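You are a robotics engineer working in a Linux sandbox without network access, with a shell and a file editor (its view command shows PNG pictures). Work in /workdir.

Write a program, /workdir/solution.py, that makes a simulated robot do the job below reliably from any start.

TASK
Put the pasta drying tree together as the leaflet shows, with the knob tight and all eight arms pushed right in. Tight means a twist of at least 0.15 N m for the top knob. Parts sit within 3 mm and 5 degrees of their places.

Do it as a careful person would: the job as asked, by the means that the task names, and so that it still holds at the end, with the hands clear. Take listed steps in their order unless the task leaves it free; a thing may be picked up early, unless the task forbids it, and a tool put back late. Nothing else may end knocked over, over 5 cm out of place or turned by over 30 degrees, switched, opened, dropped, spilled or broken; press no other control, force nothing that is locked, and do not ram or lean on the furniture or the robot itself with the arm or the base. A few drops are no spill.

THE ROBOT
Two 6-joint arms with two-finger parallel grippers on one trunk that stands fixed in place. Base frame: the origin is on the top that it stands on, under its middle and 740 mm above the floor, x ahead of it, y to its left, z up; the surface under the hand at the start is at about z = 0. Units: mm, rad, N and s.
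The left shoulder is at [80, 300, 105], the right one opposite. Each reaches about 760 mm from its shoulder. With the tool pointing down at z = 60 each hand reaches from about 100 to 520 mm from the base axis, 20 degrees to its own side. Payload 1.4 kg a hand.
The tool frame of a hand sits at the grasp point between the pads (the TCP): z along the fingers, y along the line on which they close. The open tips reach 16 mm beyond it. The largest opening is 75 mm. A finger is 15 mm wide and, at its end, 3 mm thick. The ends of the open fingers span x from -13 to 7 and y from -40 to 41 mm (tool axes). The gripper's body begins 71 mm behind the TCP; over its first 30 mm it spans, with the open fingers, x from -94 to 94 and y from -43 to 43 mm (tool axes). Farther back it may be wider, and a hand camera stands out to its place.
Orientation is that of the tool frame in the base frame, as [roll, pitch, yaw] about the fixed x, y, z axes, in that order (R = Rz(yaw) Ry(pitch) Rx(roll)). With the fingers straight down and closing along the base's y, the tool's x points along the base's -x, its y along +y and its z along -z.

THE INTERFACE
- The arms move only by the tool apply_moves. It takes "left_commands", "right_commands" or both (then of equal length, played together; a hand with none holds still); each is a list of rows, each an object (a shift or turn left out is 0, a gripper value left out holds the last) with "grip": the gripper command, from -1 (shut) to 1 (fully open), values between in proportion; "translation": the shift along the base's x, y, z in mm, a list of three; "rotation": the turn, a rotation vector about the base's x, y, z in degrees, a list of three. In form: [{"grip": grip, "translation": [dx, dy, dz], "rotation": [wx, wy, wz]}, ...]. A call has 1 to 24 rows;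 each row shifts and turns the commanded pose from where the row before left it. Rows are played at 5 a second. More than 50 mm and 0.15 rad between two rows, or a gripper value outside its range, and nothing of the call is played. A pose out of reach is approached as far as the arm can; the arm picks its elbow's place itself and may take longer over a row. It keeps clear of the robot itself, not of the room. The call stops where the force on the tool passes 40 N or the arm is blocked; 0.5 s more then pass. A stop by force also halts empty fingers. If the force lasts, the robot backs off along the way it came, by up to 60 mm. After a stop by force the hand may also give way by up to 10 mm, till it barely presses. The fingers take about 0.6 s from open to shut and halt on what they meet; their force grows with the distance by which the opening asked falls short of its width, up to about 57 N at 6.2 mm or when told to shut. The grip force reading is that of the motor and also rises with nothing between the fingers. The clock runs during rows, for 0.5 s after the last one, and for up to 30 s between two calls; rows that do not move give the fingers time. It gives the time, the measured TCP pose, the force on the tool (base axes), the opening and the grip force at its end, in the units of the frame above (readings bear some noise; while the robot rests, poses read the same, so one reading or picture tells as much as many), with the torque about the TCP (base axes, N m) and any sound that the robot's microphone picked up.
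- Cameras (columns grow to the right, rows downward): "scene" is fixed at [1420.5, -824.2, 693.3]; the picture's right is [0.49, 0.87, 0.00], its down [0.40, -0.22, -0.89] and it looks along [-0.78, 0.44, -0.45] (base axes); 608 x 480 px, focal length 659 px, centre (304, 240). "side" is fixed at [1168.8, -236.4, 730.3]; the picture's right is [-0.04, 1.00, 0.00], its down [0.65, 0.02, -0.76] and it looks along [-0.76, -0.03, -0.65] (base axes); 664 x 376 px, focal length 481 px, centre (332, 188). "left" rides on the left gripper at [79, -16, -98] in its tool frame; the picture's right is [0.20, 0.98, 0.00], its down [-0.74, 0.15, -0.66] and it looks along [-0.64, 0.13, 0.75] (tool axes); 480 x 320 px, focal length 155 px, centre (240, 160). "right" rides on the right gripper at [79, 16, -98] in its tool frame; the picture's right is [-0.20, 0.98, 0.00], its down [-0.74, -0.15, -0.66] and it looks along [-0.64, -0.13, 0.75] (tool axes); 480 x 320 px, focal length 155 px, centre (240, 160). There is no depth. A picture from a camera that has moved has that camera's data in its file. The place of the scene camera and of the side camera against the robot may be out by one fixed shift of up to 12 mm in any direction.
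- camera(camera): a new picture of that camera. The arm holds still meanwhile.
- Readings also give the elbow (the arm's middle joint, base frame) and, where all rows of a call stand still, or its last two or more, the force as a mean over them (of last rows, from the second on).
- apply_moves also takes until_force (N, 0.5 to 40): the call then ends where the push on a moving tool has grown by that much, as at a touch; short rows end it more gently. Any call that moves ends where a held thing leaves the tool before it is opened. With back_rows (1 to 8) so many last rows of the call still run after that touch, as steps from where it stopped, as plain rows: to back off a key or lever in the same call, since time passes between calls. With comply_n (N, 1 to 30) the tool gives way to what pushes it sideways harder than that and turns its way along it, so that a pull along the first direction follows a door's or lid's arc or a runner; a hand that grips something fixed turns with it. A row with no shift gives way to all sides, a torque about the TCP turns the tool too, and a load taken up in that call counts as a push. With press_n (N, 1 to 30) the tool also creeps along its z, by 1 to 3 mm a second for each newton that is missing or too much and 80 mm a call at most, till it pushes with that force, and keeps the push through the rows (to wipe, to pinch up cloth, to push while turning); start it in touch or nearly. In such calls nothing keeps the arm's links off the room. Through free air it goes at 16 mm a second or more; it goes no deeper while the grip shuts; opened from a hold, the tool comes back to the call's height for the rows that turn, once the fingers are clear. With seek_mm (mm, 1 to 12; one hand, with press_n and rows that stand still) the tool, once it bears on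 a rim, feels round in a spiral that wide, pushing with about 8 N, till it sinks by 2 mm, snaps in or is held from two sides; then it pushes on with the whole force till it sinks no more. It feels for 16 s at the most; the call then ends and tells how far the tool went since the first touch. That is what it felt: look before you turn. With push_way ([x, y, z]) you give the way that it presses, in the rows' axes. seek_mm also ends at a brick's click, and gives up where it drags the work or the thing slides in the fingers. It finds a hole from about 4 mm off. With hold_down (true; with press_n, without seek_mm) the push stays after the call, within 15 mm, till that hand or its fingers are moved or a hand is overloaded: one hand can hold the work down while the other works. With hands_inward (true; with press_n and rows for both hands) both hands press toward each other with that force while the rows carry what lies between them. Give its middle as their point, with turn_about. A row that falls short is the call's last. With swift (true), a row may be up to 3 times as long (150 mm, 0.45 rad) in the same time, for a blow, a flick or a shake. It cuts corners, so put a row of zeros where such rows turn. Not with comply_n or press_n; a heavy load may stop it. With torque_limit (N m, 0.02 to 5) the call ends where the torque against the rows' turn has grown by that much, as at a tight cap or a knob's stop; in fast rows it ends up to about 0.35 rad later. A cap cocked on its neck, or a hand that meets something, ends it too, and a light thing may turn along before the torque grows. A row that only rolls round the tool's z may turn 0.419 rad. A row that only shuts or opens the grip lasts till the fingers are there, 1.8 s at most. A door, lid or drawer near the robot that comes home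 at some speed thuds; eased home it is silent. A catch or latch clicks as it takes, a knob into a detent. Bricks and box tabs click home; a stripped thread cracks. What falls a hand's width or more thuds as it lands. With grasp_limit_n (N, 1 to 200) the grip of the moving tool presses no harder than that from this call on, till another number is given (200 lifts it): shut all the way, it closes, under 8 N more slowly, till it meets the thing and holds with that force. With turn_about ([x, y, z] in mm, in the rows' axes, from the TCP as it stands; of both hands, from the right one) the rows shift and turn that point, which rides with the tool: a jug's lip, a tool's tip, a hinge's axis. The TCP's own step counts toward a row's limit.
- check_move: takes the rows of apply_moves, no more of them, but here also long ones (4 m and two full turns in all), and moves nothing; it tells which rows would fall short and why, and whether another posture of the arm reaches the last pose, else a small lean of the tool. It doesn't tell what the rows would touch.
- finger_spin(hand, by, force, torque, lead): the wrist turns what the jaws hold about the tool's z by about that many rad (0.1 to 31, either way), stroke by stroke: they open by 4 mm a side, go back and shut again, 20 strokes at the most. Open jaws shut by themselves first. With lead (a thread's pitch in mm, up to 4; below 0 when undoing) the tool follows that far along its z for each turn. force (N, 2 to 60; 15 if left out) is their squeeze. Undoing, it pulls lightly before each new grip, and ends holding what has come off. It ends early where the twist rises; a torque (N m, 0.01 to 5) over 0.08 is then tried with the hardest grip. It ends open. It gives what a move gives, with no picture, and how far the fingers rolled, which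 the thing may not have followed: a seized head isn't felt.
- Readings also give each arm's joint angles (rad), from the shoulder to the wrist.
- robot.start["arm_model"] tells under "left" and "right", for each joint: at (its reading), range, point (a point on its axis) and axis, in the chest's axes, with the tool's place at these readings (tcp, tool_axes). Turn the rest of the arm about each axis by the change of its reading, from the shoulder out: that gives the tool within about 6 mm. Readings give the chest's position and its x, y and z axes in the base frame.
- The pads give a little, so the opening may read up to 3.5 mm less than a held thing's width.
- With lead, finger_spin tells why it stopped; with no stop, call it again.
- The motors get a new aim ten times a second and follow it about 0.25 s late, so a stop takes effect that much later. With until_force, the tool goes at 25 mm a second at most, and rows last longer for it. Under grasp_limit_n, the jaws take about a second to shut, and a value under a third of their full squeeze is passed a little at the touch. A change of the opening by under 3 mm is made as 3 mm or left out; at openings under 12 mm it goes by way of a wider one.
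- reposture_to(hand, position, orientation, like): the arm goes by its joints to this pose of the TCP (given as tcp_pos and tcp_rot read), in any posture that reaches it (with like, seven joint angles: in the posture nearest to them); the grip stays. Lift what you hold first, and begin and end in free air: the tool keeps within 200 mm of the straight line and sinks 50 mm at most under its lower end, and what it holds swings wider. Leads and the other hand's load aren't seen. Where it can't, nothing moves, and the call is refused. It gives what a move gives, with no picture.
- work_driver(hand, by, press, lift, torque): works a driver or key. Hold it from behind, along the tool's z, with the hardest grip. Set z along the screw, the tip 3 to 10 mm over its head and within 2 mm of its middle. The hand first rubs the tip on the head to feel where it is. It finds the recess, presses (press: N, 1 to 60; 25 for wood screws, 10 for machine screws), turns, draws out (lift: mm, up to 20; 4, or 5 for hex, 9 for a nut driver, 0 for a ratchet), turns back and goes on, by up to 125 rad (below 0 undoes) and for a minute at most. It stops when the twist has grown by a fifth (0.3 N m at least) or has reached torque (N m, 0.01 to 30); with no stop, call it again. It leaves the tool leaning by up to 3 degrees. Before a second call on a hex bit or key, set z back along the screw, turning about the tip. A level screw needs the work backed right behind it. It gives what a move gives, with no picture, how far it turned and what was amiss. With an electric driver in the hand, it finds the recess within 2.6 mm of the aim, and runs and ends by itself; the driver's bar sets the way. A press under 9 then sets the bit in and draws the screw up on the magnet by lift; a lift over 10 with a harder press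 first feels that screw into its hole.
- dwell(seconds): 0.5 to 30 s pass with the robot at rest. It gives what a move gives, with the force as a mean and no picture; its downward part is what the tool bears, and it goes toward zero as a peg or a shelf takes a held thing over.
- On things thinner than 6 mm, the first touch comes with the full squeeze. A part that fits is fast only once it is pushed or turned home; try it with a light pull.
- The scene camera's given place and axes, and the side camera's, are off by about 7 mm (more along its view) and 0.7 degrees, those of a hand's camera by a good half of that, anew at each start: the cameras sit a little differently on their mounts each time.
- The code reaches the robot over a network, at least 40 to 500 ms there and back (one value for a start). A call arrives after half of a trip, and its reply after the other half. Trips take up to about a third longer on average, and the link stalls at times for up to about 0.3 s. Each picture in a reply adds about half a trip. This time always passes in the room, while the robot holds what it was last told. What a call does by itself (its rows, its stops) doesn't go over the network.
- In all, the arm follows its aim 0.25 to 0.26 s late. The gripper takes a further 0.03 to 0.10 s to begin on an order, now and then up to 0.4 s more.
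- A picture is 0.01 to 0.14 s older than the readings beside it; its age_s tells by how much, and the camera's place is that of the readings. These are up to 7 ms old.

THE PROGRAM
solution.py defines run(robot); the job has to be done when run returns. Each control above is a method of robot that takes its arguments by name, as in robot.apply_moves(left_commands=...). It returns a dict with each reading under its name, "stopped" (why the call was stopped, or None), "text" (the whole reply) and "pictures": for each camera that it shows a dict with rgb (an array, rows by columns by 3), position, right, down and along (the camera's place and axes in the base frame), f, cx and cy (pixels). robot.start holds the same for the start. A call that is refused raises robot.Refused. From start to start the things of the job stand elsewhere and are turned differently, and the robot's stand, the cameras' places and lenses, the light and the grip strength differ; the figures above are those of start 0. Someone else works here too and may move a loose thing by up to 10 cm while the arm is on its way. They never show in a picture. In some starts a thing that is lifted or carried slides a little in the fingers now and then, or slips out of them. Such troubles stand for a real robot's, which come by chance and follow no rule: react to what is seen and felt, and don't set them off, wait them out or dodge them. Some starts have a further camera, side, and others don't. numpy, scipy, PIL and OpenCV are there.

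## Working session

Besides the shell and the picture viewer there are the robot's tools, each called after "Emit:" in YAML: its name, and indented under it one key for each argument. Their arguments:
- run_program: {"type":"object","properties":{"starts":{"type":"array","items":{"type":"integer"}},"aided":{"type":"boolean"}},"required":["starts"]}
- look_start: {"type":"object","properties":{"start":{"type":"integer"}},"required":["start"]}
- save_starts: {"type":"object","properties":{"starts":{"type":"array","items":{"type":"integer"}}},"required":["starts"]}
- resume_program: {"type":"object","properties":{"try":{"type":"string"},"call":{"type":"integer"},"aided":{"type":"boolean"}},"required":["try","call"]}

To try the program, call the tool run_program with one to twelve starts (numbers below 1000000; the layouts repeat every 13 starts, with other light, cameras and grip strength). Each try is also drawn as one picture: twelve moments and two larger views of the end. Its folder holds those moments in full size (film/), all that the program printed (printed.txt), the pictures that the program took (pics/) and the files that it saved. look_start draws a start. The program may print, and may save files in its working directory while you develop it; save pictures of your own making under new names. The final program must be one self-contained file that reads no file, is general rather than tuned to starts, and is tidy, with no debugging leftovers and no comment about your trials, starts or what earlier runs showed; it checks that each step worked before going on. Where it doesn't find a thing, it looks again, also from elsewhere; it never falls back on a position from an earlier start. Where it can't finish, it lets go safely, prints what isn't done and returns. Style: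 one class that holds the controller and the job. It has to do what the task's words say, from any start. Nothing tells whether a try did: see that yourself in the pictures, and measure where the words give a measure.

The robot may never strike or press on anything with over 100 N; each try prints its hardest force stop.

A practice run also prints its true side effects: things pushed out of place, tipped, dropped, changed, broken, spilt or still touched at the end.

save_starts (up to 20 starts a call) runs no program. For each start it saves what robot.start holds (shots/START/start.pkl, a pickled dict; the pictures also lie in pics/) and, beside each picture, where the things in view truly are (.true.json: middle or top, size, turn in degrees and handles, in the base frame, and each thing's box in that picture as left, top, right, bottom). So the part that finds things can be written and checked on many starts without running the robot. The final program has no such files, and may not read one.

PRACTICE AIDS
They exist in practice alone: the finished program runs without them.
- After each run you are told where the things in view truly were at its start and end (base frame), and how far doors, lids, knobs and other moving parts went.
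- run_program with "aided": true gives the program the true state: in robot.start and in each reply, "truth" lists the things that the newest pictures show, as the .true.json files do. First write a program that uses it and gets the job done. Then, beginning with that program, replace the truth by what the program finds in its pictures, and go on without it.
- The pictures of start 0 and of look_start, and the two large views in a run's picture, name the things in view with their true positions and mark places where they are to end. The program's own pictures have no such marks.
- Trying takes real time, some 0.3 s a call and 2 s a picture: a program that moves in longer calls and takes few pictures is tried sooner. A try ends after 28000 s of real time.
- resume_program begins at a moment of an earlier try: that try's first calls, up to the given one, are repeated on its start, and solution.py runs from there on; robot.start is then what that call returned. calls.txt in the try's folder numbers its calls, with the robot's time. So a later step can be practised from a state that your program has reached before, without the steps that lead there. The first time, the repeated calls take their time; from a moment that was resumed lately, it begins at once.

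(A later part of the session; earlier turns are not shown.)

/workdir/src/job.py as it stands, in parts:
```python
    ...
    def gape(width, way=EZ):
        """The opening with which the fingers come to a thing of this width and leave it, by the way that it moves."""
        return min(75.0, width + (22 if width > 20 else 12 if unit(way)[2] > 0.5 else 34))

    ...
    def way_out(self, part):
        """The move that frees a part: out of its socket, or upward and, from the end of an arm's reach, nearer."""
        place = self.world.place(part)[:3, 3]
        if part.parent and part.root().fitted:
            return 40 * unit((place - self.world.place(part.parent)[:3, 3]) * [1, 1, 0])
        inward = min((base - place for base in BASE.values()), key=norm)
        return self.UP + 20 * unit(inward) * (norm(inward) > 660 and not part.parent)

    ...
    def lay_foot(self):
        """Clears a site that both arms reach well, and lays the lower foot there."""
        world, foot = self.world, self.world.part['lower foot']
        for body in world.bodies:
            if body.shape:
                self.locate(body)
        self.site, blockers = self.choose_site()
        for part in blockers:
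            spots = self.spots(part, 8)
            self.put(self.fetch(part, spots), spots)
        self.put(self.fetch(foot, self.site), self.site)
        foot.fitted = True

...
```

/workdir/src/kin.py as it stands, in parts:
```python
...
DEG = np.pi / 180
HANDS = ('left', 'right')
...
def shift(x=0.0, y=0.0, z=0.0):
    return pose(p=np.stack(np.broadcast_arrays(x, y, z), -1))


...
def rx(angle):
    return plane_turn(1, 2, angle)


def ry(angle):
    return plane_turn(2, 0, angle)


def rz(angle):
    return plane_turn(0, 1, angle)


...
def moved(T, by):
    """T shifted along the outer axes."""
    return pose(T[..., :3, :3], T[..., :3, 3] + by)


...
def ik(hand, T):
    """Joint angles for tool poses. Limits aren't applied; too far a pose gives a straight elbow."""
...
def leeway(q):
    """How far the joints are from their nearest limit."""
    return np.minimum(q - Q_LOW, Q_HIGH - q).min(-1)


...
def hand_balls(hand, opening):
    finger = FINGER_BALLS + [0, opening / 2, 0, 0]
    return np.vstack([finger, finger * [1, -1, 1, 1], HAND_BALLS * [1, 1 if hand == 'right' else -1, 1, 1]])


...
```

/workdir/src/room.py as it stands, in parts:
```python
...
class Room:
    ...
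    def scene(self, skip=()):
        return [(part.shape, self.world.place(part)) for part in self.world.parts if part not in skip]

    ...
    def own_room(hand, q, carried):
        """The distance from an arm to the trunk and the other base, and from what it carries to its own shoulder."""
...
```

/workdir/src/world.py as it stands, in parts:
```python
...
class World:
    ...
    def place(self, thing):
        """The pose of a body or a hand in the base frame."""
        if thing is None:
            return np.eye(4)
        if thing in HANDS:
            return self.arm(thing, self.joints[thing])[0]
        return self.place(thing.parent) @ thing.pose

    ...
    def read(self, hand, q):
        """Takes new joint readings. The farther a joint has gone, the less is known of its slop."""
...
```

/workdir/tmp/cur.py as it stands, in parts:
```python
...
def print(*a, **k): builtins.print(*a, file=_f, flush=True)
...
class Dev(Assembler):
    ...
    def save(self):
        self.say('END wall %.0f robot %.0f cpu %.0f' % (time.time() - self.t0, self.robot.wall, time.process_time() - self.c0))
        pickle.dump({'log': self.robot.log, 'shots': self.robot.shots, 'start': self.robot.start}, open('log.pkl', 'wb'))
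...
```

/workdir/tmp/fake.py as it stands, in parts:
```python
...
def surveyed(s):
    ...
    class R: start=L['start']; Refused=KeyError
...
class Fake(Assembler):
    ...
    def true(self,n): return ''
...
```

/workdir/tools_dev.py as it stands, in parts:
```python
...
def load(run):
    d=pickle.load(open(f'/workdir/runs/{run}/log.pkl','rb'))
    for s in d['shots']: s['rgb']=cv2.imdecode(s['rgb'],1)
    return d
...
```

```bash
cd /workdir; cat src/shapes.py
```

```text
# ---------------------------------------------------------------- models of the parts

class Shape:
    """A thing's model in its own frame: edges to match, solids that hide, boxes and balls that collide."""

    STEP = 2.0

    def __init__(self, colour, weight=0.0, symmetries=np.eye(4)[None]):
        self.colour, self.weight, self.symmetries = colour, weight, symmetries
        self.solids, self.cones, self.edges, self.boxes, self.balls = [], [], [], [], []
        self.rests, self.grasps, self.creases = [], [], True

    def solid(self, lo, hi, cuts=()):
        """A box, cut by further planes (normal, offset)."""
        planes = [(*n, d) for n, d in zip(np.vstack([np.eye(3), -np.eye(3)]), [*hi, *(-np.array(lo, float))])]
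        self.solids.append(np.array(planes + [(*unit(n), d / norm(n)) for n, d in cuts]))

    def block(self, lo, hi):
        """A box that collides, filled with balls for when it is carried."""
        lo, hi = np.array(lo, float), np.array(hi, float)
        self.boxes.append([(lo + hi) / 2, (hi - lo) / 2])
        r = min(hi - lo) / 2
        counts = np.ceil((hi - lo - 2 * r) / (1.5 * r)).astype(int) + 1
        self.balls += [(*p, r) for p in zip(*grid(*[np.linspace(a + r, b - r, n) for a, b, n in zip(lo, hi, counts)]))]

    def edge(self, a, b, n1, n2):
        a, b = np.array(a, float), np.array(b, float)
        n = max(1, int(norm(b - a) / self.STEP + 0.37))
        self.edges += [[a + s * (b - a), (b - a) / n, unit(n1), unit(n2)] for s in (np.arange(n) + 0.5) / n]

    def square(self, T, half, hole=False):
        """The rim of a square face, or of a square hole, that looks along T's z axis."""
        for side in T @ rz(circle(4)):
            self.edge(*apply(side, [(half, -half, 0), (half, half, 0)]), T[:3, 2], side[:3, 0] * (-1 if hole else 1))

    def bar(self, half, z0, z1, ends=(True, True)):
        """A square bar along z."""
        self.solid((-half, -half, z0), (half, half, z1))
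        self.block((-half, -half, z0), (half, half, z1))
        for T in rz(circle(4)):
            self.edge(*apply(T, [(half, half, z0), (half, half, z1)]), T[:3, 0], T[:3, 1])
        for end, T in zip(ends, (shift(z=z0) @ rx(np.pi), shift(z=z1))):
            if end:
                self.square(T, half)

    def rim(self, T, radius, n1, n2):
        """A circle about T's z axis; the normals beside it are given as (outward, along z)."""
        n = int(2 * np.pi * radius / self.STEP) // 4 * 4 + 4
        for R in (T @ rz(circle(n)))[:, :3, :3]:
            self.edges.append([T[:3, 3] + radius * R[:, 0], R[:, 1] * 2 * np.pi * radius / n,
                               R @ unit([n1[0], 0, n1[1]]), R @ unit([n2[0], 0, n2[1]])])

    def turned(self, profile):
        """A turned body, given by (radius, z) from bottom to top."""
        steps = list(zip(profile, profile[1:]))
        normals = [(0, -1)] + [(b[1] - a[1], a[0] - b[0]) for a, b in steps] + [(0, 1)]
        for (r, z), n1, n2 in zip(profile, normals, normals[1:]):
            self.rim(shift(z=z), r, n1, n2)
        for (r0, z0), (r1, z1) in steps:
            self.cones.append((r0, z0, r1, z1))
            slope, r = (r0 - r1) / (z1 - z0), max(r0, r1)
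            self.solid((-r, -r, z0), (r, r, z1),
                       [((np.cos(a), np.sin(a), slope), 0.97 * r0 + slope * z0) for a in circle(10)])
        r = max(r for r, _ in profile)
        self.block((-r, -r, profile[0][1]), (r, r, profile[-1][1]))

    def pinch(self, width, places, frame=np.eye(4), depths=(5, 0, -4, -8)):
        """Grasps that close along the frame's y axis, coming from all round it. A place is (point, cost)."""
        for point, extra in places:
            for angle, depth in zip(*grid(circle(72), depths)):
                T = pose(p=point) @ frame @ ry(angle) @ shift(z=depth)
                self.grasps.append((T, width, extra + max(0, -depth) ** 2 / 40))

    def leaves_room(self, grasp):
        balls = hand_balls('right', grasp[1] + 8)
        return np.min(to_boxes(apply(grasp[0], balls[:, :3]), self.boxes) - balls[:, 3]) > 3

    def finish(self):
        self.edges = np.reshape(self.edges, (-1, 4, 3))
        self.boxes, self.balls = np.reshape(self.boxes, (-1, 2, 3)), np.reshape(self.balls, (-1, 4))
        size = max(len(s) for s in self.solids)
        self.planes = np.array([np.vstack([s] + [s[:1]] * (size - len(s))) for s in self.solids])
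        points = np.vstack([self.edges[:, 0], self.balls[:, :3]])
        self.middle = (points.min(0) + points.max(0)) / 2
        ends = [self.edges[:, 0] + k * self.edges[:, 1] for k in (0.5, -0.5)]
        ends = np.vstack(ends) if len(self.edges) else box_corners(self.boxes)
        self.corners = ends[ConvexHull(ends.round(1)).vertices]
        self.radius = norm(points - self.middle).max() + (10 if self.creases else 70)
        self.grasps = [np.array(column) for column in zip(*filter(self.leaves_room, self.grasps))]
        self.rests = [moved(T, -apply(T, self.middle) * [1, 1, 0] - apply(T, points)[:, 2].min() * EZ)
                      for T in self.rests]
        return self

    def contours(self, eye):
        """Edge points that face the eye: place, step along the edge, and the outward way (zero at a crease)."""
        P, D, N1, N2 = self.edges.transpose(1, 0, 2)
        view = unit(eye - P)
        f1, f2 = np.sum(N1 * view, 1), np.sum(N2 * view, 1)
        front, back = np.maximum(f1, f2), np.minimum(f1, f2)
        sharp = (np.sum(N1 * N2, 1) < 0.6) & self.creases
        keep = (front > 0) & ((back < 0) | (sharp & (back > 0.12)))
        found = [(P[keep], D[keep], ((N1 + N2) * (back < 0)[:, None])[keep])]
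        for r0, z0, r1, z1 in self.cones:
            c = (r0 + (r1 - r0) / (z1 - z0) * (eye[2] - z0)) / max(norm(eye[:2]), 1e-6)
            if abs(c) < 1:
                n = max(1, int((z1 - z0) / self.STEP + 0.37))
                share = ((np.arange(n) + 0.5) / n)[:, None]
                for a in np.arctan2(eye[1], eye[0]) + np.arccos(c) * np.array([1, -1]):
                    out = np.array([np.cos(a), np.sin(a), 0])
                    start, run = r0 * out + z0 * EZ, (r1 - r0) * out + (z1 - z0) * EZ
                    found.append((start + share * run, np.tile(run / n, (n, 1)), np.tile(out, (n, 1))))
        return [np.vstack(part) for part in zip(*found)]

    def hides(self, eye, points, grow=-0.3):
        """Which of the points lie behind or inside this shape, seen from the eye."""
        hidden = np.zeros(len(points), bool)
        near = to_segment(self.middle[None], eye[None], points)[:, 0] < self.radius + max(grow, 0)
        if near.any():
            normals = self.planes[..., :3]
            rate = np.tensordot(points[near] - eye, normals, (1, 2))
            t = (self.planes[..., 3] + grow - normals @ eye) / np.where(np.abs(rate) < 1e-9, 1e-9, rate)
            enter = np.where(rate < 0, t, 0).max(2).clip(0)
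            leave = np.where(rate >= 0, t, 1).min(2).clip(None, 1)
            hidden[near] = (enter < leave).any(1)
        return hidden


class Group:
    """Shapes in fixed poses that lie on the table together and are matched as one."""

    colour, rests = 'wood', [np.eye(4)]

    def __init__(self, members):
        self.members = members
        corners = np.vstack([apply(T, shape.corners) for shape, T in members])
        self.corners = corners[ConvexHull(corners.round()).vertices]
        self.middle = (corners.min(0) + corners.max(0)) / 2

    def contours(self, eye):
        found = []
        for shape, T in self.members:
            P, D, out = shape.contours(apply(inv(T), eye))
            found.append((apply(T, P), D @ T[:3, :3].T, out @ T[:3, :3].T))
        return [np.vstack(part) for part in zip(*found)]

    def hides(self, eye, points):
        return np.any([shape.hides(apply(inv(T), eye), apply(inv(T), points)) for shape, T in self.members], 0)


SIDES = [np.eye(4), rx(np.pi / 2), rx(np.pi), rx(-np.pi / 2)]


def foot_shape(upper):
    s = Shape('pale', 1.3, rz(circle(2)))
    notch, flat, toe, hole = 20.5, 44, 16, 10.4
    z0, z1 = (15, 30) if upper else (0, 15)
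    half = [(notch, 15), (notch, 0), (120, 0), (120, toe), (flat, 30)] if upper else \
        [(120, 0), (120, toe), (flat, 30), (notch, 30), (notch, 15)]
    side = np.array(half + [(-x, z) for x, z in half[::-1]], float)
    runs = np.roll(side, -1, 0) - side
    normals = np.stack([runs[:, 1], 0 * runs[:, 0], -runs[:, 0]], 1)
    for i, (x, z) in enumerate(side):
        s.edge((x, -20, z), (x, 20, z), normals[i - 1], normals[i])
        for y in (-20, 20):
            s.edge((x, y, z), (x + runs[i, 0], y, z + runs[i, 1]), normals[i], (0, y, 0))
    s.square(shift(z=z1), hole, hole=True)
    s.square(shift(z=z0) @ rx(np.pi), hole, hole=True)
    slope = (30 - toe) / (120 - flat)
    for k in (1, -1):
        s.solid((-120, -20, 0), (120, 20, 30), [((-k, 0, 0), -notch), ((k * slope, 0, 1), 30 + slope * flat)])
        s.solid((-flat, -20, z0), (flat, 20, z1), [((-k, 0, 0), -hole)])
        s.solid((-flat, -20, z0), (flat, 20, z1), [((0, -k, 0), -hole)])
    s.block((-75, -20, 0), (75, 20, 30))
    s.block((-120, -20, 0), (120, 20, 24))
    s.pinch(40, [((x, 0, 16), abs(x) / 30) for x in (-62, -48, -36, 36, 48, 62)])
    s.rests = SIDES
    return s.finish()


def post_shape():
    s = Shape('pale', 1.0, rz(circle(4)))
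    s.bar(10, 0, 28, (True, False))
    s.bar(14, 28, 208)
    s.bar(6.9, 208, 290, (False, True))
    s.turned([(3, 290), (3, 300)])
    s.pinch(28, [((0, 0, z), abs(z - 130) / 40) for z in (80, 105, 130, 155, 180)])
    s.rests = SIDES[1:2]
    return s.finish()


def hub_shape(colour, turn):
    """A hub in the frame of its faces; its square hole is turned against them."""
    s = Shape(colour, 0.5, np.vstack([rz(circle(4)), shift(z=26) @ rx(np.pi) @ rz(circle(4))]))
    s.bar(29, 0, 26)
    s.solids.clear()
    for T in rz(circle(4)):
        s.solid((-29, -29, 0), (29, 29, 26), [(-(rz(turn) @ T)[:3, 0], -7.3)])
        s.rim(T @ shift(28.3, 0, 13) @ ry(np.pi / 2), 6.5, (0, 1), (-1, 0))
    s.square(shift(z=26) @ rz(turn), 7.3, hole=True)
    s.square(rx(np.pi) @ rz(turn), 7.3, hole=True)
    s.pinch(58, [((x, 0, 13), abs(x) / 20) for x in (-14, 0, 14)])
    s.pinch(58, [((x, 0, 18), 4) for x in (-21, 21)], depths=(-12,))
    s.pinch(26, [((-14, 0, 13), 1.0)], rx(np.pi / 2))
    s.rests = SIDES[:2]
    return s.finish()


def collar_shape():
    s = Shape('pale', 0.15, np.vstack([rz(circle(24)), shift(z=30) @ rx(np.pi) @ rz(circle(24))]))
    s.turned([(17.9, 0), (17.9, 30)])
    s.rim(shift(z=30), 10.2, (0, 1), (-1, 0))
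    s.rim(shift(z=0), 10.2, (0, -1), (-1, 0))
    s.pinch(36, [((0, 0, 15), 0.0)])
    s.rests = SIDES[:2]
    return s.finish()


def knob_shape():
    s = Shape('dark', 0.2, rz(circle(24)))
    s.turned([(13.7, 0), (13.7, 11.5), (16.8, 17), (16.8, 27), (9, 35)])
    s.pinch(34, [((0, 0, 22), 0.0)])
    s.pinch(35, [((0, 0, 22), 7.0)], rx(0.29), depths=(0, -6))
    s.rests = [np.eye(4), rx(np.pi), rx(np.pi / 2 - 0.18)]
    return s.finish()


def dowel_shape():
    s = Shape('pale', 0.12, np.vstack([rz(circle(24)), rx(np.pi) @ rz(circle(24))]))
    s.turned([(5, -85), (6, -83), (6, 83), (5, 85)])
    s.pinch(12, [((0, 0, z), abs(z) / 25) for z in (-25, 0, 25)], depths=(0, -4, -8, -12))
    s.rests = SIDES[1:2]
    return s.finish()


def rack_shape():
    """The rest that four dowels lie on, side by side along x."""
    s = Shape('pale')
    for lo, hi in (((-64, -56, 0), (64, -44, 17)), ((-64, 44, 0), (64, 56, 17)), ((-12, -44, 0), (12, 44, 5))):
        s.solid(lo, hi)
        s.block(lo, hi)
    return s.finish()


@lru_cache(maxsize=8)
def fingers_shape(opening):
    """Both fingers in the tool's frame. Only their silhouettes are matched."""
    s = Shape('robot')
    s.creases = False
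    sections = ((-5.8, 8.1, 1.5, 14), (-27.3, 9.1, 6, -15.3), (-45.8, 10.4, 16.7, -44), (-62, 11, 24, -66))
    for side in (1, -1):
        ends = np.array([[(x0, 0, z), (x1, 0, z), (x1, y, z), (x0, y, z)] for x0, x1, y, z in sections])
        ends = (ends + [0, opening / 2, 0]) * [1, side, 1]
        for a, b in zip(ends[:2], ends[1:]):
            faces = side * np.cross(np.roll(b, -1, 0) - b, a - b)
            for i in range(4):
                s.edge(a[i], b[i], faces[i - 1], faces[i])
        for a, b in ((ends[0] + 2 * EZ, ends[1]), (ends[1], ends[3])):
            s.solids.append(ConvexHull(np.vstack([a, b])).equations * [1, 1, 1, -1])
    s.solid((-85, -55, -100), (12, 55, -52))
    return s.finish()
```

```bash
cd /workdir; sed -n '/^HANDS/,$p' src/kin.py | head -150
```

```text
HANDS = ('left', 'right')
OTHER = {'left': 'right', 'right': 'left'}


# ---------------------------------------------------------------- poses (4 x 4, alone or in stacks)

def dot(a, b):
    return np.einsum('...i,...i', a, b)


def norm(v):
    return np.sqrt(dot(v, v))


def unit(v):
    v = np.asarray(v, float)
    return v / (norm(v)[..., None] + 1e-12)


def wrap(a, period=2 * np.pi):
    return (a + period / 2) % period - period / 2


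def pose(R=np.eye(3), p=(0, 0, 0)):
    R, p = np.asarray(R), np.asarray(p)
    T = np.zeros(np.broadcast_shapes(R.shape[:-2], p.shape[:-1]) + (4, 4))
    T[..., :3, :3], T[..., :3, 3], T[..., 3, 3] = R, p, 1
    return T


def shift(x=0.0, y=0.0, z=0.0):
    return pose(p=np.stack(np.broadcast_arrays(x, y, z), -1))


def plane_turn(i, j, angle):
    T = np.tile(np.eye(4), np.shape(angle) + (1, 1))
    T[..., i, i] = T[..., j, j] = np.cos(angle)
    T[..., j, i], T[..., i, j] = np.sin(angle), -np.sin(angle)
    return T


def rx(angle):
    return plane_turn(1, 2, angle)


def ry(angle):
    return plane_turn(2, 0, angle)


def rz(angle):
    return plane_turn(0, 1, angle)


def inv(T):
    R = np.swapaxes(T[..., :3, :3], -1, -2)
    return pose(R, -(R @ T[..., :3, 3:])[..., 0])


def apply(T, points):
    return np.asarray(points, float) @ T[:3, :3].T + T[:3, 3]


def rotvec(T):
    return Rotation.from_matrix(T[..., :3, :3]).as_rotvec()


def twist(x):
    """The pose of a small move: a shift and a rotation vector."""
    return pose(Rotation.from_rotvec(x[..., 3:]).as_matrix(), x[..., :3])


def untwist(T):
    return np.concatenate([T[..., :3, 3], rotvec(T)], -1)


def adjoint(T):
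    """Takes a small move from T's own frame to the outer one."""
    A = np.zeros((6, 6))
    A[:3, :3] = A[3:, 3:] = T[:3, :3]
    A[:3, 3:] = np.cross(T[:3, 3], T[:3, :3].T).T
    return A


def sigmas(shifts, degrees):
    return np.r_[np.broadcast_to(shifts, 3), np.broadcast_to(degrees, 3) * DEG]


def scatter(sigma, frame=np.eye(4)):
    """The covariance of an unknown small move that is given in the axes of a frame."""
    A = adjoint(frame)
    return A @ np.diag(sigma ** 2) @ A.T


def moved(T, by):
    """T shifted along the outer axes."""
    return pose(T[..., :3, :3], T[..., :3, 3] + by)


def yaw_of(T):
    return np.arctan2(T[..., 1, 0] - T[..., 0, 1], T[..., 0, 0] + T[..., 1, 1])


def blend(A, B, share):
    """The poses these shares of the way from A to B."""
    return A @ twist(np.multiply.outer(share, untwist(inv(A) @ B)))


def gap(A, B):
    """Distance and angle between poses."""
    c = (np.sum(A[..., :3, :3] * B[..., :3, :3], (-1, -2)) - 1) / 2
    return norm(A[..., :3, 3] - B[..., :3, 3]), np.arccos(np.clip(c, -1, 1))


def grid(*values):
    """All combinations of the values, as one flat array for each."""
    return [g.ravel() for g in np.meshgrid(*values, indexing='ij')]


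def circle(n):
    return np.arange(n) * 2 * np.pi / n


# ---------------------------------------------------------------- the arms

# Joints: azimuth, shoulder, elbow, wrist pitch, wrist yaw, roll.
BASE = {'left': np.array([60.0, 300.0, 0.0]), 'right': np.array([60.0, -300.0, 0.0])}
LINKS = np.array([(0, 0, 0), (20, 0, 105), (0, 0, 264), (-60, 0, 245), (0, 0, 74), (0, 0, 0)], float)
AXES = (2, 1, 1, 1, 0, 2)
TOOL = np.array([44.0, 0.0, 166.3])
Q_LOW = np.array([-2.58, -1.0, 0.30, -1.535, -1.53, -2.059])
Q_HIGH = np.array([2.58, 2.05, 3.05, 1.535, 1.53, 2.059])
STIFFNESS = 1000 * np.array([80, 80, 80, 10, 10, 10.0])
FRICTION, LOAD_FRICTION = np.array([0.32, 0.53, 0.75, 0.7, 0.65, 0.55]), np.array([0, 7, 6, 33, 33, 0]) / 1e5
SAG = np.array([0, 0, -0.3, 0.15, 0, 0]) * DEG
MASSES = ((1, 1.4, (0, 0, 132)), (2, 1.0, (-30, 0, 122)), (3, 0.45, (0, 0, 37)), (4, 0.4, (0, 0, 0)),
          (5, 0.7, (9, 0, 71)))


def chain(hand, q, links=LINKS):
    """The frames of the six joints, and of the tool."""
    q = np.asarray(q)
    frames = [pose(p=BASE[hand])]
    for i, axis in enumerate(AXES):
        step = (rx, ry, rz)[axis](q[..., i])
        step[..., :3, 3] = links[i]
        frames.append(frames[-1] @ step)
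    return frames[1:] + [frames[-1] @ pose(p=TOOL)]


def fk(hand, q):
```

```bash
cd /workdir; cat > tmp/k1.py <<'E'
import sys
name=sys.argv[2]; s=int(sys.argv[1]); sys.argv=['x']
exec(open('/workdir/tmp/fake.py').read().split("if __name__")[0])
d=surveyed(s); d.out=[]; W=d.world; R=d.room; part=W.part[name]
print('place',W.place(part)[:3,3], W.place(part)[:3,2], 'wall',R.wall)
poses,widths,costs=part.shape.grasps
tools=(W.place(part)@part.shape.symmetries[:,None]@poses)
wid=np.tile(widths,len(tools)); tools=tools.reshape(-1,4,4)
for hand in HANDS:
    way=d.way_out(part)
    q=ik(hand,np.array([tools,tools@shift(z=-58),moved(tools,way)]))
    lee=leeway(q).min(0)/DEG
    ok=lee>3
    print(hand,len(tools),'reachable',ok.sum())
    if not ok.any():
        print('best leeway',np.nanmax(lee)); continue
    rooms=np.min([R.rooms(hand,st[ok],hand_balls(hand,d.gape(34)),R.scene([part])) for st in q],0)
    o=np.argsort(-rooms.min(1))[:8]
    for i in o: print(rooms[i].round(1), (q[0][ok][i]/DEG).round(), lee[ok][i].round(), wid[ok][i], tools[ok][i][:3,2].round(2))
E
./py tmp/k1.py 1 knob
```

```text
place [  2.81 199.36  -0.03] [ 0. -0.  1.] wall (array([0.71, 0.71, 0.  ]), np.float64(-417.1890053249592))
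left 6912 reachable 1210
[ 12.2  20.5 -19.9  45. ] [-125.   12.  128.   70.   -3.    5.] 5.0 34 [ 0.33  0.38 -0.87]
[ 12.4 -12.4 -20.4  45. ] [-133.    5.  132.   67.   -6.   12.] 7.0 34 [ 0.35  0.24 -0.91]
[  1.  -20.5 -20.7  45. ] [-133.   11.  132.   66.   -6.   11.] 8.0 34 [ 0.41  0.28 -0.87]
[ 12.4  23.9 -21.1  45. ] [-125.    6.  131.   68.   -2.    5.] 7.0 34 [ 0.28  0.32 -0.91]
[ 13.9  37.8 -21.3  45. ] [-134.  -26.  147.   60.    0.   42.] 14.0 34 [-0.  0. -1.]
[  5.3 -21.5 -15.4  45. ] [-133.   11.  131.   67.   -6.   11.] 7.0 34 [ 0.41  0.28 -0.87]
[  0.9  37.8 -21.8  45. ] [-134.  -25.  149.   56.    0.   42.] 14.0 34 [-0.  0. -1.]
[  9.9  37.8 -22.   45. ] [-134.  -26.  147.   59.    0.   42.] 14.0 34 [-0.  0. -1.]
right 6912 reachable 715
[  0.4  45.  -14.   45. ] [99. 51. 56. 62. 23. 63.] 14.0 34 [ 0.35  0.24 -0.91]
[  4.9  45.  -15.6  45. ] [100.  50.  56.  63.  23.  63.] 13.0 34 [ 0.35  0.24 -0.91]
[ 12.4  45.  -16.4  45. ] [98. 53. 49. 69. 18. 63.] 5.0 34 [ 0.28  0.19 -0.94]
[  8.5  45.  -16.8  45. ] [100.  50.  55.  64.  23.  63.] 12.0 34 [ 0.35  0.24 -0.91]
[ 12.1  45.  -18.   45. ] [100.  50.  55.  64.  23.  64.] 11.0 34 [ 0.35  0.24 -0.91]
[  8.5  45.  -18.1  45. ] [101.  42.  70.  48.  23.  47.] 31.0 34 [ 0.33  0.38 -0.87]
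[ 12.1  45.  -18.7  45. ] [99. 45. 63. 55. 19. 47.] 23.0 34 [ 0.28  0.32 -0.91]
[ 12.   45.  -19.7  45. ] [101.  42.  70.  48.  23.  48.] 31.0 34 [ 0.33  0.38 -0.87]
```

```bash
cd /workdir; sed -n '/^def fk/,$p' src/kin.py; ls runs/037*; ls tmp/*.py | tr '\n' ' '
```

```text
def fk(hand, q):
    return chain(hand, q)[-1]


def ik(hand, T):
    """Joint angles for tool poses. Limits aren't applied; too far a pose gives a straight elbow."""
    R = T[..., :3, :3]
    wrist = T[..., :3, 3] - R @ TOOL - BASE[hand]
    azimuth = np.arctan2(wrist[..., 1], wrist[..., 0])
    L = rz(-azimuth)[..., :3, :3] @ R
    pitch = np.arctan2(L[..., 0, 2], L[..., 2, 2]) % (2 * np.pi)
    r = norm(wrist[..., :2]) - LINKS[1, 0] - LINKS[4, 2] * np.sin(pitch)
    z = wrist[..., 2] - LINKS[1, 2] - LINKS[4, 2] * np.cos(pitch)
    upper, fore = norm(LINKS[2:4])
    bend = np.arccos(np.clip((r * r + z * z - upper ** 2 - fore ** 2) / (2 * upper * fore), -1, 1))
    shoulder = np.arctan2(r, z) - np.arctan2(fore * np.sin(bend), upper + fore * np.cos(bend))
    elbow = bend - np.arctan2(LINKS[3, 0], LINKS[3, 2])
    return np.stack([azimuth, shoulder, elbow, wrap(pitch - shoulder - elbow),
                     np.arcsin(np.clip(-L[..., 1, 2], -1, 1)), np.arctan2(L[..., 1, 0], L[..., 1, 1])], -1)


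def leeway(q):
    """How far the joints are from their nearest limit."""
    return np.minimum(q - Q_LOW, Q_HIGH - q).min(-1)


def screws(frames):
    """The small move, in the base frame, that each joint makes per rad."""
    axes = np.array([F[:3, a] for F, a in zip(frames, AXES)])
    return np.vstack([np.cross([F[:3, 3] for F in frames[:6]], axes).T, axes.T])


def torques(frames, point, force, joints=6):
    """What a force at a point asks of the joints, in N mm."""
    return np.r_[force, np.cross(point, force)] @ screws(frames) * (np.arange(6) < joints)


def weight_torques(frames):
    return sum(torques(frames, apply(frames[i], at), -9.81 * mass * EZ, i + 1) for i, mass, at in MASSES)


def friction(hand, q):
    """How far each joint stays behind its command."""
    return (FRICTION + LOAD_FRICTION * np.abs(weight_torques(chain(hand, q)))) * DEG


def read_pose(reply, hand):
    return pose(Rotation.from_euler('xyz', reply[hand + '_tcp_rot']).as_matrix(), reply[hand + '_tcp_pos'])


# The arm as balls (x, y, z, radius), for a finger and by the frame that carries them.
FINGER_BALLS = np.array([(x, r, z, r) for z, r, xs in (
    (14.5, 1.6, (-5, 0.5, 5.5)), (6, 2.2, (-13, -4, 5)), (-4, 3, (-21, -8, 4)), (-15, 4.2, (-31, -14, 3)),
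    (-27, 6.5, (-38, -19, 1)), (-40, 9, (-49, -25, -2)), (-56, 12, (-60, -32, -5)),
    (-64, 11, (-82,))) for x in xs])
HAND_BALLS = np.array([(x, y, -82, 15) for x in (-80, -44, -14) for y in (-35, -12, 12, 35)]
                      + [(-44, 0, z, 33) for z in (-105, -135, -165)]
                      + [(5, 4, -140, 12), (27, 8, -132, 12), (48, 12, -124, 12), (66, 15, -116, 12),
                         (85, 18, -106, 20)], float)
LINK_BALLS = {1: np.array([(0, 0, z, 50) for z in (20, 80, 140, 200, 264)], float),
              2: np.array([(-45, -30, 20, 54), (-45, 30, 20, 54), (-48, 0, 70, 55), (-52, 0, 115, 54),
                           (-56, 0, 160, 53), (-59, 0, 205, 52), (-60, 0, 245, 48)], float),
              3: np.array([(0, 0, 35, 40), (-35, 0, 74, 38), (-72, 0, 74, 38)], float)}

# The trunk with its pole, and an arm's base, as capsules (one end, other end, radius).
TRUNK = (((0, 0, 35), (0, 0, 37), 56), ((0, 0, 62), (0, 0, 82), 40), ((27, 0, 22), (-211, 0, 699), 26))
PLINTH = (((0, 0, 21), (5, 0, 100), 57), ((0, -72, 45), (0, 72, 45), 47))
SHOULDER = (((0, 0, 48), (31, 0, 100), 45), ((-10, 0, 25), (-63, 0, 247), 56))
STAND_BALLS = np.array([(0, 0, 25, 45), (0, 0, 68, 45)] + [(25 - 0.34 * z, 0, z, 28) for z in range(100, 700, 25)]
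                       + [(60, y, z, 55) for y in (-300, 300) for z in (20, 70)], float)


def carry(T, balls):
    """Where balls are that these poses carry."""
    return balls[:, :3] @ np.swapaxes(T[..., :3, :3], -1, -2) + T[..., None, :3, 3]


def hand_balls(hand, opening):
    finger = FINGER_BALLS + [0, opening / 2, 0, 0]
    return np.vstack([finger, finger * [1, -1, 1, 1], HAND_BALLS * [1, 1 if hand == 'right' else -1, 1, 1]])


def arm_balls(frames, carried):
    """The centres and radii of an arm's balls, beginning with those that the tool carries."""
    groups = [(frames[6], carried)] + [(frames[i], balls) for i, balls in LINK_BALLS.items()]
    return np.concatenate([carry(*group) for group in groups], -2), np.concatenate([b[:, 3] for _, b in groups])


def to_segment(points, a, b):
    """Distance from points (stack, n, 3) to segments (stack, 3)."""
    run, offset = (b - a)[..., None, :], points - a[..., None, :]
    along, length = (offset @ np.swapaxes(run, -1, -2))[..., 0], dot(run, run)
    share = np.clip(along / length, 0, 1)
    return np.sqrt(np.abs(dot(offset, offset) - share * (2 * along - share * length)))


def distances(a, b):
    """Distances between two sets of points."""
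    return np.sqrt(np.abs(dot(a, a)[..., None] + dot(b, b) - 2 * a @ b.T))


def box_corners(boxes):
    return (boxes[:, None, 0] + boxes[:, None, 1] * np.transpose(grid(*[(-1, 1)] * 3))).reshape(-1, 3)


def to_boxes(points, boxes):
    """Signed distance from points to the nearest of some boxes in their own axes."""
    nearest = np.inf
    for middle, half in boxes:
        x, y, z = (np.abs(points[..., i] - middle[i]) - half[i] for i in range(3))
        outside = np.sqrt(np.maximum(x, 0) ** 2 + np.maximum(y, 0) ** 2 + np.maximum(z, 0) ** 2)
        nearest = np.minimum(nearest, outside + np.minimum(np.maximum(np.maximum(x, y), z), 0))
    return nearest
runs/037_start4:
calls.txt
film
film.png
pics
printed.txt
self.pkl
solution.py

runs/037_start6:
calls.txt
film
film.png
pics
printed.txt
self.pkl
solution.py
tmp/a.py tmp/a1.py tmp/a2.py tmp/a3.py tmp/a4.py tmp/a5.py tmp/a6.py tmp/a7.py tmp/a8.py tmp/armgeo.py tmp/col.py tmp/cur.py tmp/dbg1.py tmp/dbg2.py tmp/dbg3.py tmp/dbg4.py tmp/dbg5.py tmp/det.py tmp/ev.py tmp/f1.py tmp/f2.py tmp/f3.py tmp/f4.py tmp/f5.py tmp/fake.py tmp/fing.py tmp/fing2.py tmp/g1.py tmp/g2.py tmp/g3.py tmp/hdr.py tmp/k1.py tmp/l.py tmp/leaf.py tmp/o1.py tmp/o2.py tmp/ortho.py tmp/p1.py tmp/r1.py tmp/r2.py tmp/rep.py tmp/s1.py tmp/s2.py tmp/selfa.py tmp/selfb.py tmp/selfc.py tmp/selfe.py tmp/selff.py tmp/selfg.py tmp/selfi.py tmp/sh.py tmp/surv.py tmp/t.py tmp/t1.py tmp/tr.py tmp/tt.py tmp/v.py tmp/v1.py tmp/v2.py tmp/w1.py tmp/x2_plant.py tmp/x2_push.py 
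```

View /workdir/shots/1/pics/000_scene.png

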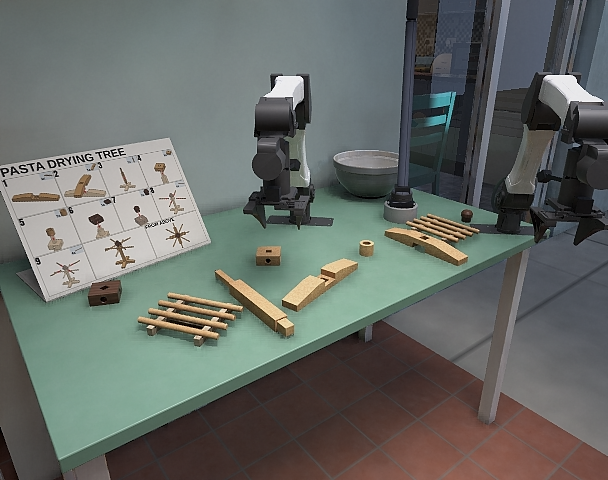

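```bash
cd /workdir; sed -n '/^def run/,$p' runs/037_start6/solution.py; cat tmp/selfi.py | head -60
```

```text
def run(robot):
    rng = np.random.default_rng(int(abs(robot.start['left_tcp_pos'][0] * 1000 + robot.start['right_tcp_pos'][1] * 77)))
    q0 = {h: ik(h, read_pose(robot.start, h)) for h in HANDS}; out = []; t0 = time.time(); op = 75
    def rows(hand, q):
        P = fk(hand, np.vstack([q0[hand], q])); turns = rotvec(P[1:] @ inv(P[:-1])) / DEG
        return [{'translation': s.tolist(), 'rotation': t.tolist()} for s, t in zip(np.diff(P[:, :3, 3], axis=0), turns)]
    while len(out) < 1200 and time.time() - t0 < 800:
        if op == 75 and (len(out) > 500 or time.time() - t0 > 330):
            op = 45; robot.apply_moves(left_commands=[{'grip': op / 37.5 - 1}] * 3, right_commands=[{'grip': op / 37.5 - 1}] * 3)
        hand = HANDS[rng.integers(2)]; n = 400; kind = rng.integers(4)
        a = rng.uniform(1.2, 5.1) if kind < 2 else rng.uniform(0, 6.3); r = rng.uniform(60, 170)
        p = [0, 0, BASE['left'], BASE['right']][kind] + np.array([r * np.cos(a), r * np.sin(a), rng.uniform(10, 50)])
        T = moved(rz(rng.uniform(0, 6.3, n)) @ ry(np.pi - rng.uniform(-1.1, 1.1, n)) @ rx(rng.normal(0, .1, n)), p)
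        Q = ik(hand, T); Q = Q[(leeway(Q) > 0.12) & (Q[:, 2] > 0.6)]
        if not len(Q): continue
        f = lambda q: own(hand, q, op)
        c = f(Q); bad = Q[(c < 0) & (c > -22)]
        if not len(bad): continue
        goal = bad[0]
        S = goal + rng.standard_normal((80, 6)) * [.1, .1, .15, .2, .2, .25]; S = S[leeway(S) > 0.12]
        if not len(S): continue
        S = S[(f(S) > 26) & (fk(hand, S)[:, 2, 3] > 10)]
        if not len(S): continue
        s = S[norm((S - goal) * REACH).argmin()]
        for k in range(14):
            via = s + (k > 0) * (rng.standard_normal(6) * [.3, .3, .3, .3, .3, .3] + [0, -.3, -.5, 0, 0, 0] + 0.2 * (q0[hand] - s))
            if leeway(via) < 0.15 or via[2] < 0.6: continue
            if f(np.vstack([np.linspace(q0[hand], via, 30), np.linspace(via, s, 15)])).min() > 20: break
        else: continue
        q = np.vstack([np.linspace(q0[hand], via, 9)[1:], np.linspace(via, s, 5)[1:], np.linspace(s, goal, 13)[1:]])
        try: text = robot.check_move(**{hand + '_commands': rows(hand, q)})['text']
        except robot.Refused as e: text = 'REFUSED ' + str(e)
        out.append((hand, kind, q, op, text))
    pickle.dump(out, open('self.pkl', 'wb')); print(len(out), time.time() - t0)
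exec(open('/workdir/tools_dev.py').read())
import os
B0,F0=pickle.load(open('/workdir/tmp/selfd.pkl','rb')); B1,F1=pickle.load(open('/workdir/tmp/selfh.pkl','rb'))
rng=np.random.default_rng(0); FIX=float(os.environ.get('FIX',0)); K=float(os.environ.get('K',.8))
C=[('upper',1,*SHOULDER[1]),('l0',0,*SHOULDER[0]),('base','B',*PLINTH[0]),('bplate','B',*PLINTH[1]),
('trunk','S',(0,0,10),(0,0,50),52),('trunk2','S',(5,0,60),(-10,0,100),40),('pole','S',*TRUNK[2])]
P0=np.array([[*c[2],*c[3],c[4]] for c in C],float); N=[c[0] for c in C]
nf=len(FINGER_BALLS); names=['f%d,%d'%(b[0],b[2]) for b in FINGER_BALLS]*2+['plate']*12+['motor']*3+['camarm']*4+['cam']+['upper']*4+['fore']*7+['wrist']*3
def prep(S):
    Cs,Ms=[],[]
    for hand in HANDS:
      for op in (75,45):
        q=np.array([x[1] for x in S if x[0]==hand and x[2]==op]); fr=chain(hand,q); n=len(q)
        c,r=arm_balls(fr,hand_balls(hand,FIX or op)); Cs.append(c)
        one=lambda T: np.tile(T,(n,1,1))
        M=[(i,fr[c[1]] if c[1] in (0,1) else one(pose(p=BASE[hand])) if c[1]=='B' else one(np.eye(4)),c[1]!='S') for i,c in enumerate(C)]+[(i,one(pose(p=BASE[OTHER[hand]])),False) for i,c in enumerate(C) if c[1]=='B']
        Ms.append(np.stack([m for _,m,_ in M],1))
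    return np.concatenate(Cs),r*K,np.concatenate(Ms),np.array([i for i,_,_ in M]),np.array([o for *_,o in M])
def evalu(P,c,r,M,idx,own):
    n=np.arange(len(c)); D=[]
    A=np.einsum('nkij,kj->nki',M[:,:,:3],np.c_[P[idx,:3],np.ones(len(idx))]); Bq=np.einsum('nkij,kj->nki',M[:,:,:3],np.c_[P[idx,3:6],np.ones(len(idx))])
    for k in range(len(idx)):
        d=to_segment(c,A[:,k],Bq[:,k])-r-P[idx[k],6]
        if own[k]: d[:,-14:]=999
        D.append(d)
    D=np.stack(D,1).reshape(len(c),-1); m=D.argmin(1); k,b=m//len(r),m%len(r)
    u=Bq[n,k]-A[n,k]; s=np.clip(dot(c[n,b]-A[n,k],u)/dot(u,u),0,1); g=unit(A[n,k]+s[:,None]*u-c[n,b]); l=np.einsum('ni,nij->nj',g,M[n,k][:,:3,:3])
    J=np.zeros((len(c),len(C),7)); J[n,idx[k]]=np.c_[l*(1-s)[:,None],l*s[:,None],-np.ones(len(c))]
    return D[n,m],J.reshape(len(c),-1),k,b
Bb=[(b[0],b[1],75,b[5]) for b in B0 if 'body' in b[3]][::2]+B1; SB=prep(Bb); SF=prep([(F0[i][0],F0[i][1],75) for i in rng.choice(len(F0),1500)]+[F1[i] for i in rng.choice(len(F1),2500)])
P=P0.copy()
for it in range(20):
    d,J,k,b=evalu(P,*SB); df,Jf,_,_=evalu(P,*SF); bad=df<0; Jf=Jf[bad]
    sc=max(2.5,10*.88**it); w=np.where(d>0,1,.3)/(1+(d/sc)**2); wf=0.15/(1+(df[bad]/sc)**2)
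    H=J.T@(J*w[:,None])+Jf.T@(Jf*wf[:,None])+0.02*np.eye(P.size); g=J.T@(w*d)+Jf.T@(wf*df[bad])+0.02*(P-P0).ravel()
    P=P-np.clip(np.linalg.solve(H+0.3*np.eye(P.size),g),-8,8).reshape(P.shape)
print('FIX',FIX,'K',K,np.percentile(d,[1,10,50,90,95,99]).round(1),bad.sum(),np.percentile(df,[1,5]).round(1))
for n,p in zip(N,P): print(n,p.round(0))
G={}
for x,kk,bb in zip(d,k,b): G.setdefault((N[SB[3][kk]],names[bb]),[]).append(x)
for kk,v in sorted(G.items(),key=lambda kv:-len(kv[1]))[:int(os.environ.get('N',0))]: print(kk,len(v),np.percentile(v,[2,10,50,90,98]).round(0))
```

```bash
cd /workdir; cat > tmp/k2.py <<'E'
import sys
sys.argv=['x']
exec(open('/workdir/tmp/fake.py').read().split("if __name__")[0])
d=surveyed(1); d.out=[]; W=d.world; R=d.room; part=W.part['knob']
rng=np.random.default_rng(0); n=150000
az,tilt,side,depth,h=rng.uniform(0,6.29,n),rng.uniform(-1.3,1.3,n),rng.choice([0,.29,-.29,.5,-.5],n),rng.choice([0,-4,-8,-12],n),rng.choice([22,25],n)
tools=W.place(part)@shift(z=h)@rz(az)@rx(side)@ry(np.pi+tilt)@shift(z=depth)
for op in (56,46):
  for hand in HANDS:
    q=ik(hand,tools); ok=leeway(q)>4*DEG
    own=R.own_room(hand,q[ok],hand_balls(hand,op)); idx=np.flatnonzero(ok)[own>-6]; own=own[own>-6]
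    rooms=R.rooms(hand,q[idx],hand_balls(hand,op),R.scene([part]))
    good=rooms[:,:2].min(1)>0
    for sd in (0,.29,.5):
      for dp in (-8,-12):
        g=good&(np.abs(side[idx])==sd)&(depth[idx]>=dp)
        if g.any():
            i=np.flatnonzero(g)[own[g].argmax()]; k=idx[i]
            print(op,hand,sd,'own %.1f'%own[i],rooms[i].round(),(q[k]/DEG).round(),'tilt %.0f depth %d h %d'%(tilt[k]/DEG,depth[k],h[k]))
E
./py tmp/k2.py
```

```text
56 left 0 own 11.5 [12. 11. -8. 45.] [-128.   14.  128.   71.   -4.    7.] tilt 32 depth -8 h 22
56 left 0 own 13.0 [19.  0. -5. 45.] [-131.   11.  127.   72.   -5.    9.] tilt 31 depth -12 h 25
56 left 0.29 own 20.7 [ 4. 37. 11. 45.] [-123.    9.  130.   70.    4.   29.] tilt 24 depth -8 h 22
56 left 0.29 own 20.7 [ 4. 37. 11. 45.] [-123.    9.  130.   70.    4.   29.] tilt 24 depth -8 h 22
56 left 0.5 own 15.5 [ 2. 24.  2. 45.] [-125.   24.  121.   79.    5.   37.] tilt 37 depth -8 h 25
56 left 0.5 own 17.1 [ 1. 27.  6. 45.] [-124.   26.  120.   80.    5.   37.] tilt 37 depth -12 h 22
56 right 0 own 2.6 [15. 45. -5. 45.] [100.  49.  57.  63.  24.  63.] tilt -26 depth -8 h 25
56 right 0 own 4.5 [19. 45. -0. 45.] [100.  50.  52.  67.  22.  64.] tilt -24 depth -12 h 25
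56 right 0.29 own 16.3 [ 1. 45. 19. 45.] [  98.   37.   79.   49.   -9. -112.] tilt -3 depth 0 h 25
56 right 0.29 own 16.3 [ 1. 45. 19. 45.] [  98.   37.   79.   49.   -9. -112.] tilt -3 depth 0 h 25
56 right 0.5 own 14.4 [ 3. 45. 23. 45.] [  96.   28.   97.   29.  -14. -110.] tilt -3 depth -8 h 25
56 right 0.5 own 14.8 [ 7. 45. 12. 45.] [  97.   27.   98.   28.  -11. -109.] tilt -1 depth -12 h 25
46 left 0 own 10.8 [ 12.  11. -10.  45.] [-128.   14.  128.   71.   -4.    7.] tilt 32 depth -8 h 22
46 left 0 own 12.3 [19.  0. -8. 45.] [-131.   11.  127.   72.   -5.    9.] tilt 31 depth -12 h 25
46 left 0.29 own 18.9 [ 2. 36.  6. 45.] [-124.   10.  130.   70.    4.   28.] tilt 25 depth -4 h 22
46 left 0.29 own 18.9 [ 2. 36.  6. 45.] [-124.   10.  130.   70.    4.   28.] tilt 25 depth -4 h 22
46 left 0.5 own 14.3 [ 1. 23. -2. 45.] [-125.   25.  122.   79.    5.   37.] tilt 36 depth -8 h 22
46 left 0.5 own 16.0 [ 4. 27.  2. 45.] [-124.   26.  120.   80.    5.   37.] tilt 37 depth -12 h 22
46 right 0 own 2.0 [15. 45. -6. 45.] [100.  52.  50.  69.  23.  69.] tilt -24 depth -8 h 25
46 right 0 own 2.9 [16. 45. -6. 45.] [100.  50.  53.  67.  24.  67.] tilt -25 depth -12 h 22
46 right 0.29 own 15.3 [ 2. 45. 19. 45.] [  98.   37.   79.   49.   -9. -112.] tilt -3 depth 0 h 25
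46 right 0.29 own 15.3 [ 2. 45. 19. 45.] [  98.   37.   79.   49.   -9. -112.] tilt -3 depth 0 h 25
46 right 0.5 own 12.6 [ 6. 45. 23. 45.] [  96.   28.   97.   29.  -14. -110.] tilt -3 depth -8 h 25
46 right 0.5 own 13.1 [ 9. 45. 12. 45.] [  97.   27.   98.   28.  -11. -109.] tilt -1 depth -12 h 25
```

```bash
cd /workdir; sed -i "s/balls = hand_balls('right', grasp\[1\] + 8)/balls = hand_balls('right', grasp[1] + 16)/" src/shapes.py; sed -i "s/spots = self.spots(part, 8)/spots = self.spots(part, 40)/" src/job.py; ./py tmp/k1.py 1 knob | grep -A4 reachable;  ./py tmp/k1.py 25 'dark hub'; ./py tmp/k1.py 7 'dark hub'
```

```text
left 10368 reachable 1680
[ 12.2  20.5 -19.9  45. ] [-125.   12.  128.   70.   -3.    5.] 5.0 34 [ 0.33  0.38 -0.87]
[ 12.4 -12.4 -20.4  45. ] [-133.    5.  132.   67.   -6.   12.] 7.0 34 [ 0.35  0.24 -0.91]
[  1.  -20.5 -20.7  45. ] [-133.   11.  132.   66.   -6.   11.] 8.0 34 [ 0.41  0.28 -0.87]
[ 12.4  23.9 -21.1  45. ] [-125.    6.  131.   68.   -2.    5.] 7.0 34 [ 0.28  0.32 -0.91]
--
right 10368 reachable 1128
[ 2.3 45.   4.7 45. ] [97. 34. 85. 35. 15. 63.] 45.0 35 [ 0.2   0.45 -0.87]
[ 2.4 45.  -0.6 45. ] [96. 36. 82. 39. 10. 62.] 41.0 35 [ 0.13  0.41 -0.9 ]
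[-2.9 45.  -0.6 45. ] [97. 35. 85. 34. 15. 63.] 46.0 35 [ 0.2   0.45 -0.87]
[-3.  45.  -5.6 45. ] [95. 37. 82. 38. 10. 62.] 42.0 35 [ 0.13  0.41 -0.9 ]
place [ 749.82 -505.56   -0.24] [ 0. -0.  1.] wall (array([0.71, 0.7 , 0.  ]), np.float64(-389.4567265990114))
left 10368 reachable 0
best leeway -3.427948742133457
right 10368 reachable 787
[-11.6  17.2  45.   45. ] [-19.  70.  34.  22.  -8.  -6.] 16.0 58 [ 0.81 -0.12 -0.57]
[-14.   17.1  45.   45. ] [-19.  70.  36.  20.  -8.  -6.] 19.0 58 [ 0.81 -0.12 -0.57]
[-16.7  18.8  45.   45. ] [-19.  63.  50.   7.  -9.  -5.] 33.0 58 [ 0.86 -0.13 -0.5 ]
[-23.7  18.2  45.   45. ] [-19.  68.  43.  10.  -9.  -5.] 25.0 58 [ 0.86 -0.13 -0.5 ]
[-23.7  18.2  45.   45. ] [-19.  68.  43.  10.  -9.  -5.] 25.0 58 [ 0.86 -0.13 -0.5 ]
[-23.7  11.4  45.   45. ] [-18.  77.  25.  19.  -9.  -5.] 8.0 58 [ 0.86 -0.13 -0.5 ]
[-23.7  11.4  45.   45. ] [-18.  77.  25.  19.  -9.  -5.] 8.0 58 [ 0.86 -0.13 -0.5 ]
[-25.7  17.4  45.   45. ] [-19.  70.  40.  11.  -9.  -5.] 22.0 58 [ 0.86 -0.13 -0.5 ]
place [ 701.35 -511.5    -0.15] [-0.  0.  1.] wall (array([0.72, 0.69, 0.  ]), np.float64(-381.25951538118375))
left 10368 reachable 0
best leeway -3.427948742133457
right 10368 reachable 983
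[ 7. 45. 45. 45.] [-18.  63.  41.  31.   2.   2.] 24.0 58 [ 0.66 -0.25 -0.71]
[ 1.7 45.  45.  45. ] [-18.  56.  56.  18.   2.   2.] 39.0 58 [ 0.72 -0.27 -0.64]
[ 0.5 45.  45.  45. ] [-18.  63.  43.  29.   2.   2.] 26.0 58 [ 0.66 -0.25 -0.71]
[ 0.3 45.  45.  45. ] [-18.  68.  32.  35.   2.   2.] 15.0 58 [ 0.66 -0.25 -0.71]
[ 0.3 45.  45.  45. ] [-18.  68.  32.  35.   2.   2.] 15.0 58 [ 0.66 -0.25 -0.71]
[-1.1 45.  45.  45. ] [-18.  60.  51.  19.   2.   2.] 33.0 58 [ 0.72 -0.27 -0.64]
[-1.1 45.  45.  45. ] [-18.  60.  51.  19.   2.   2.] 33.0 58 [ 0.72 -0.27 -0.64]
[-1.6 45.  45.  45. ] [-18.  57.  57.  16.   2.   2.] 40.0 58 [ 0.72 -0.27 -0.64]
```

```bash
cd /workdir; ./py - <<'E'
from PIL import Image
import glob
fs=sorted(glob.glob('shots/25/pics/*.png')); print(fs)
a=[Image.open(f) for f in fs if 'scene' in f or 'side' in f]
W=sum(i.width for i in a); m=Image.new('RGB',(W,max(i.height for i in a))); x=0
for i in a: m.paste(i,(x,0)); x+=i.width
m.save('tmp/m.png')
import json
for t in json.load(open('shots/25/pics/000_scene.true.json')) if isinstance(json.load(open('shots/25/pics/000_scene.true.json')),list) else json.load(open('shots/25/pics/000_scene.true.json')).get('things',[]):
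    if 'arm' not in t['name']: print({k:v for k,v in t.items() if k!='box'})
E
```

```text
['shots/25/pics/000_left.png', 'shots/25/pics/000_right.png', 'shots/25/pics/000_scene.png', 'shots/25/pics/000_side.png']
{'name': 'lower cross foot', 'centre': [466.0, -240.0, 15.0], 'size': [240.0, 40.0, 30.0], 'yaw': 38.0, 'tilt': 0, 'foot_top_z': [0.0, 30.0]}
{'name': 'upper cross foot', 'centre': [320.0, -92.0, 15.0], 'size': [240.0, 40.0, 30.0], 'yaw': -134.0, 'tilt': 0, 'foot_top_z': [0.0, 30.0]}
{'name': 'pasta tree post', 'centre': [532.0, -309.0, 14.0], 'size': [28.0, 28.0, 300.0], 'yaw': 129.0, 'tilt': 90, 'foot_top_z': [0.0, 28.0]}
{'name': 'pale hub', 'centre': [512.0, -472.0, 13.0], 'size': [58.0, 58.0, 26.0], 'yaw': 134.0, 'tilt': 0, 'foot_top_z': [0.0, 26.0]}
{'name': 'dark hub', 'centre': [747.0, -506.0, 13.0], 'size': [58.0, 58.0, 26.0], 'yaw': 81.0, 'tilt': 0, 'foot_top_z': [0.0, 26.0]}
{'name': 'spacer collar', 'centre': [174.0, -214.0, 15.0], 'size': [36.0, 34.0, 30.0], 'yaw': 73.0, 'tilt': 0, 'foot_top_z': [0.0, 30.0]}
{'name': 'top knob', 'centre': [-17.0, 236.0, 18.0], 'size': [34.0, 34.0, 35.0], 'yaw': 155.0, 'tilt': 0, 'foot_top_z': [0.0, 35.0]}
{'name': 'leaflet', 'centre': [389.0, -601.0, 133.0], 'size': [420.0, 193.0, 265.0], 'yaw': 140.0, 'tilt': 0, 'foot_top_z': [0.0, 265.0]}
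```

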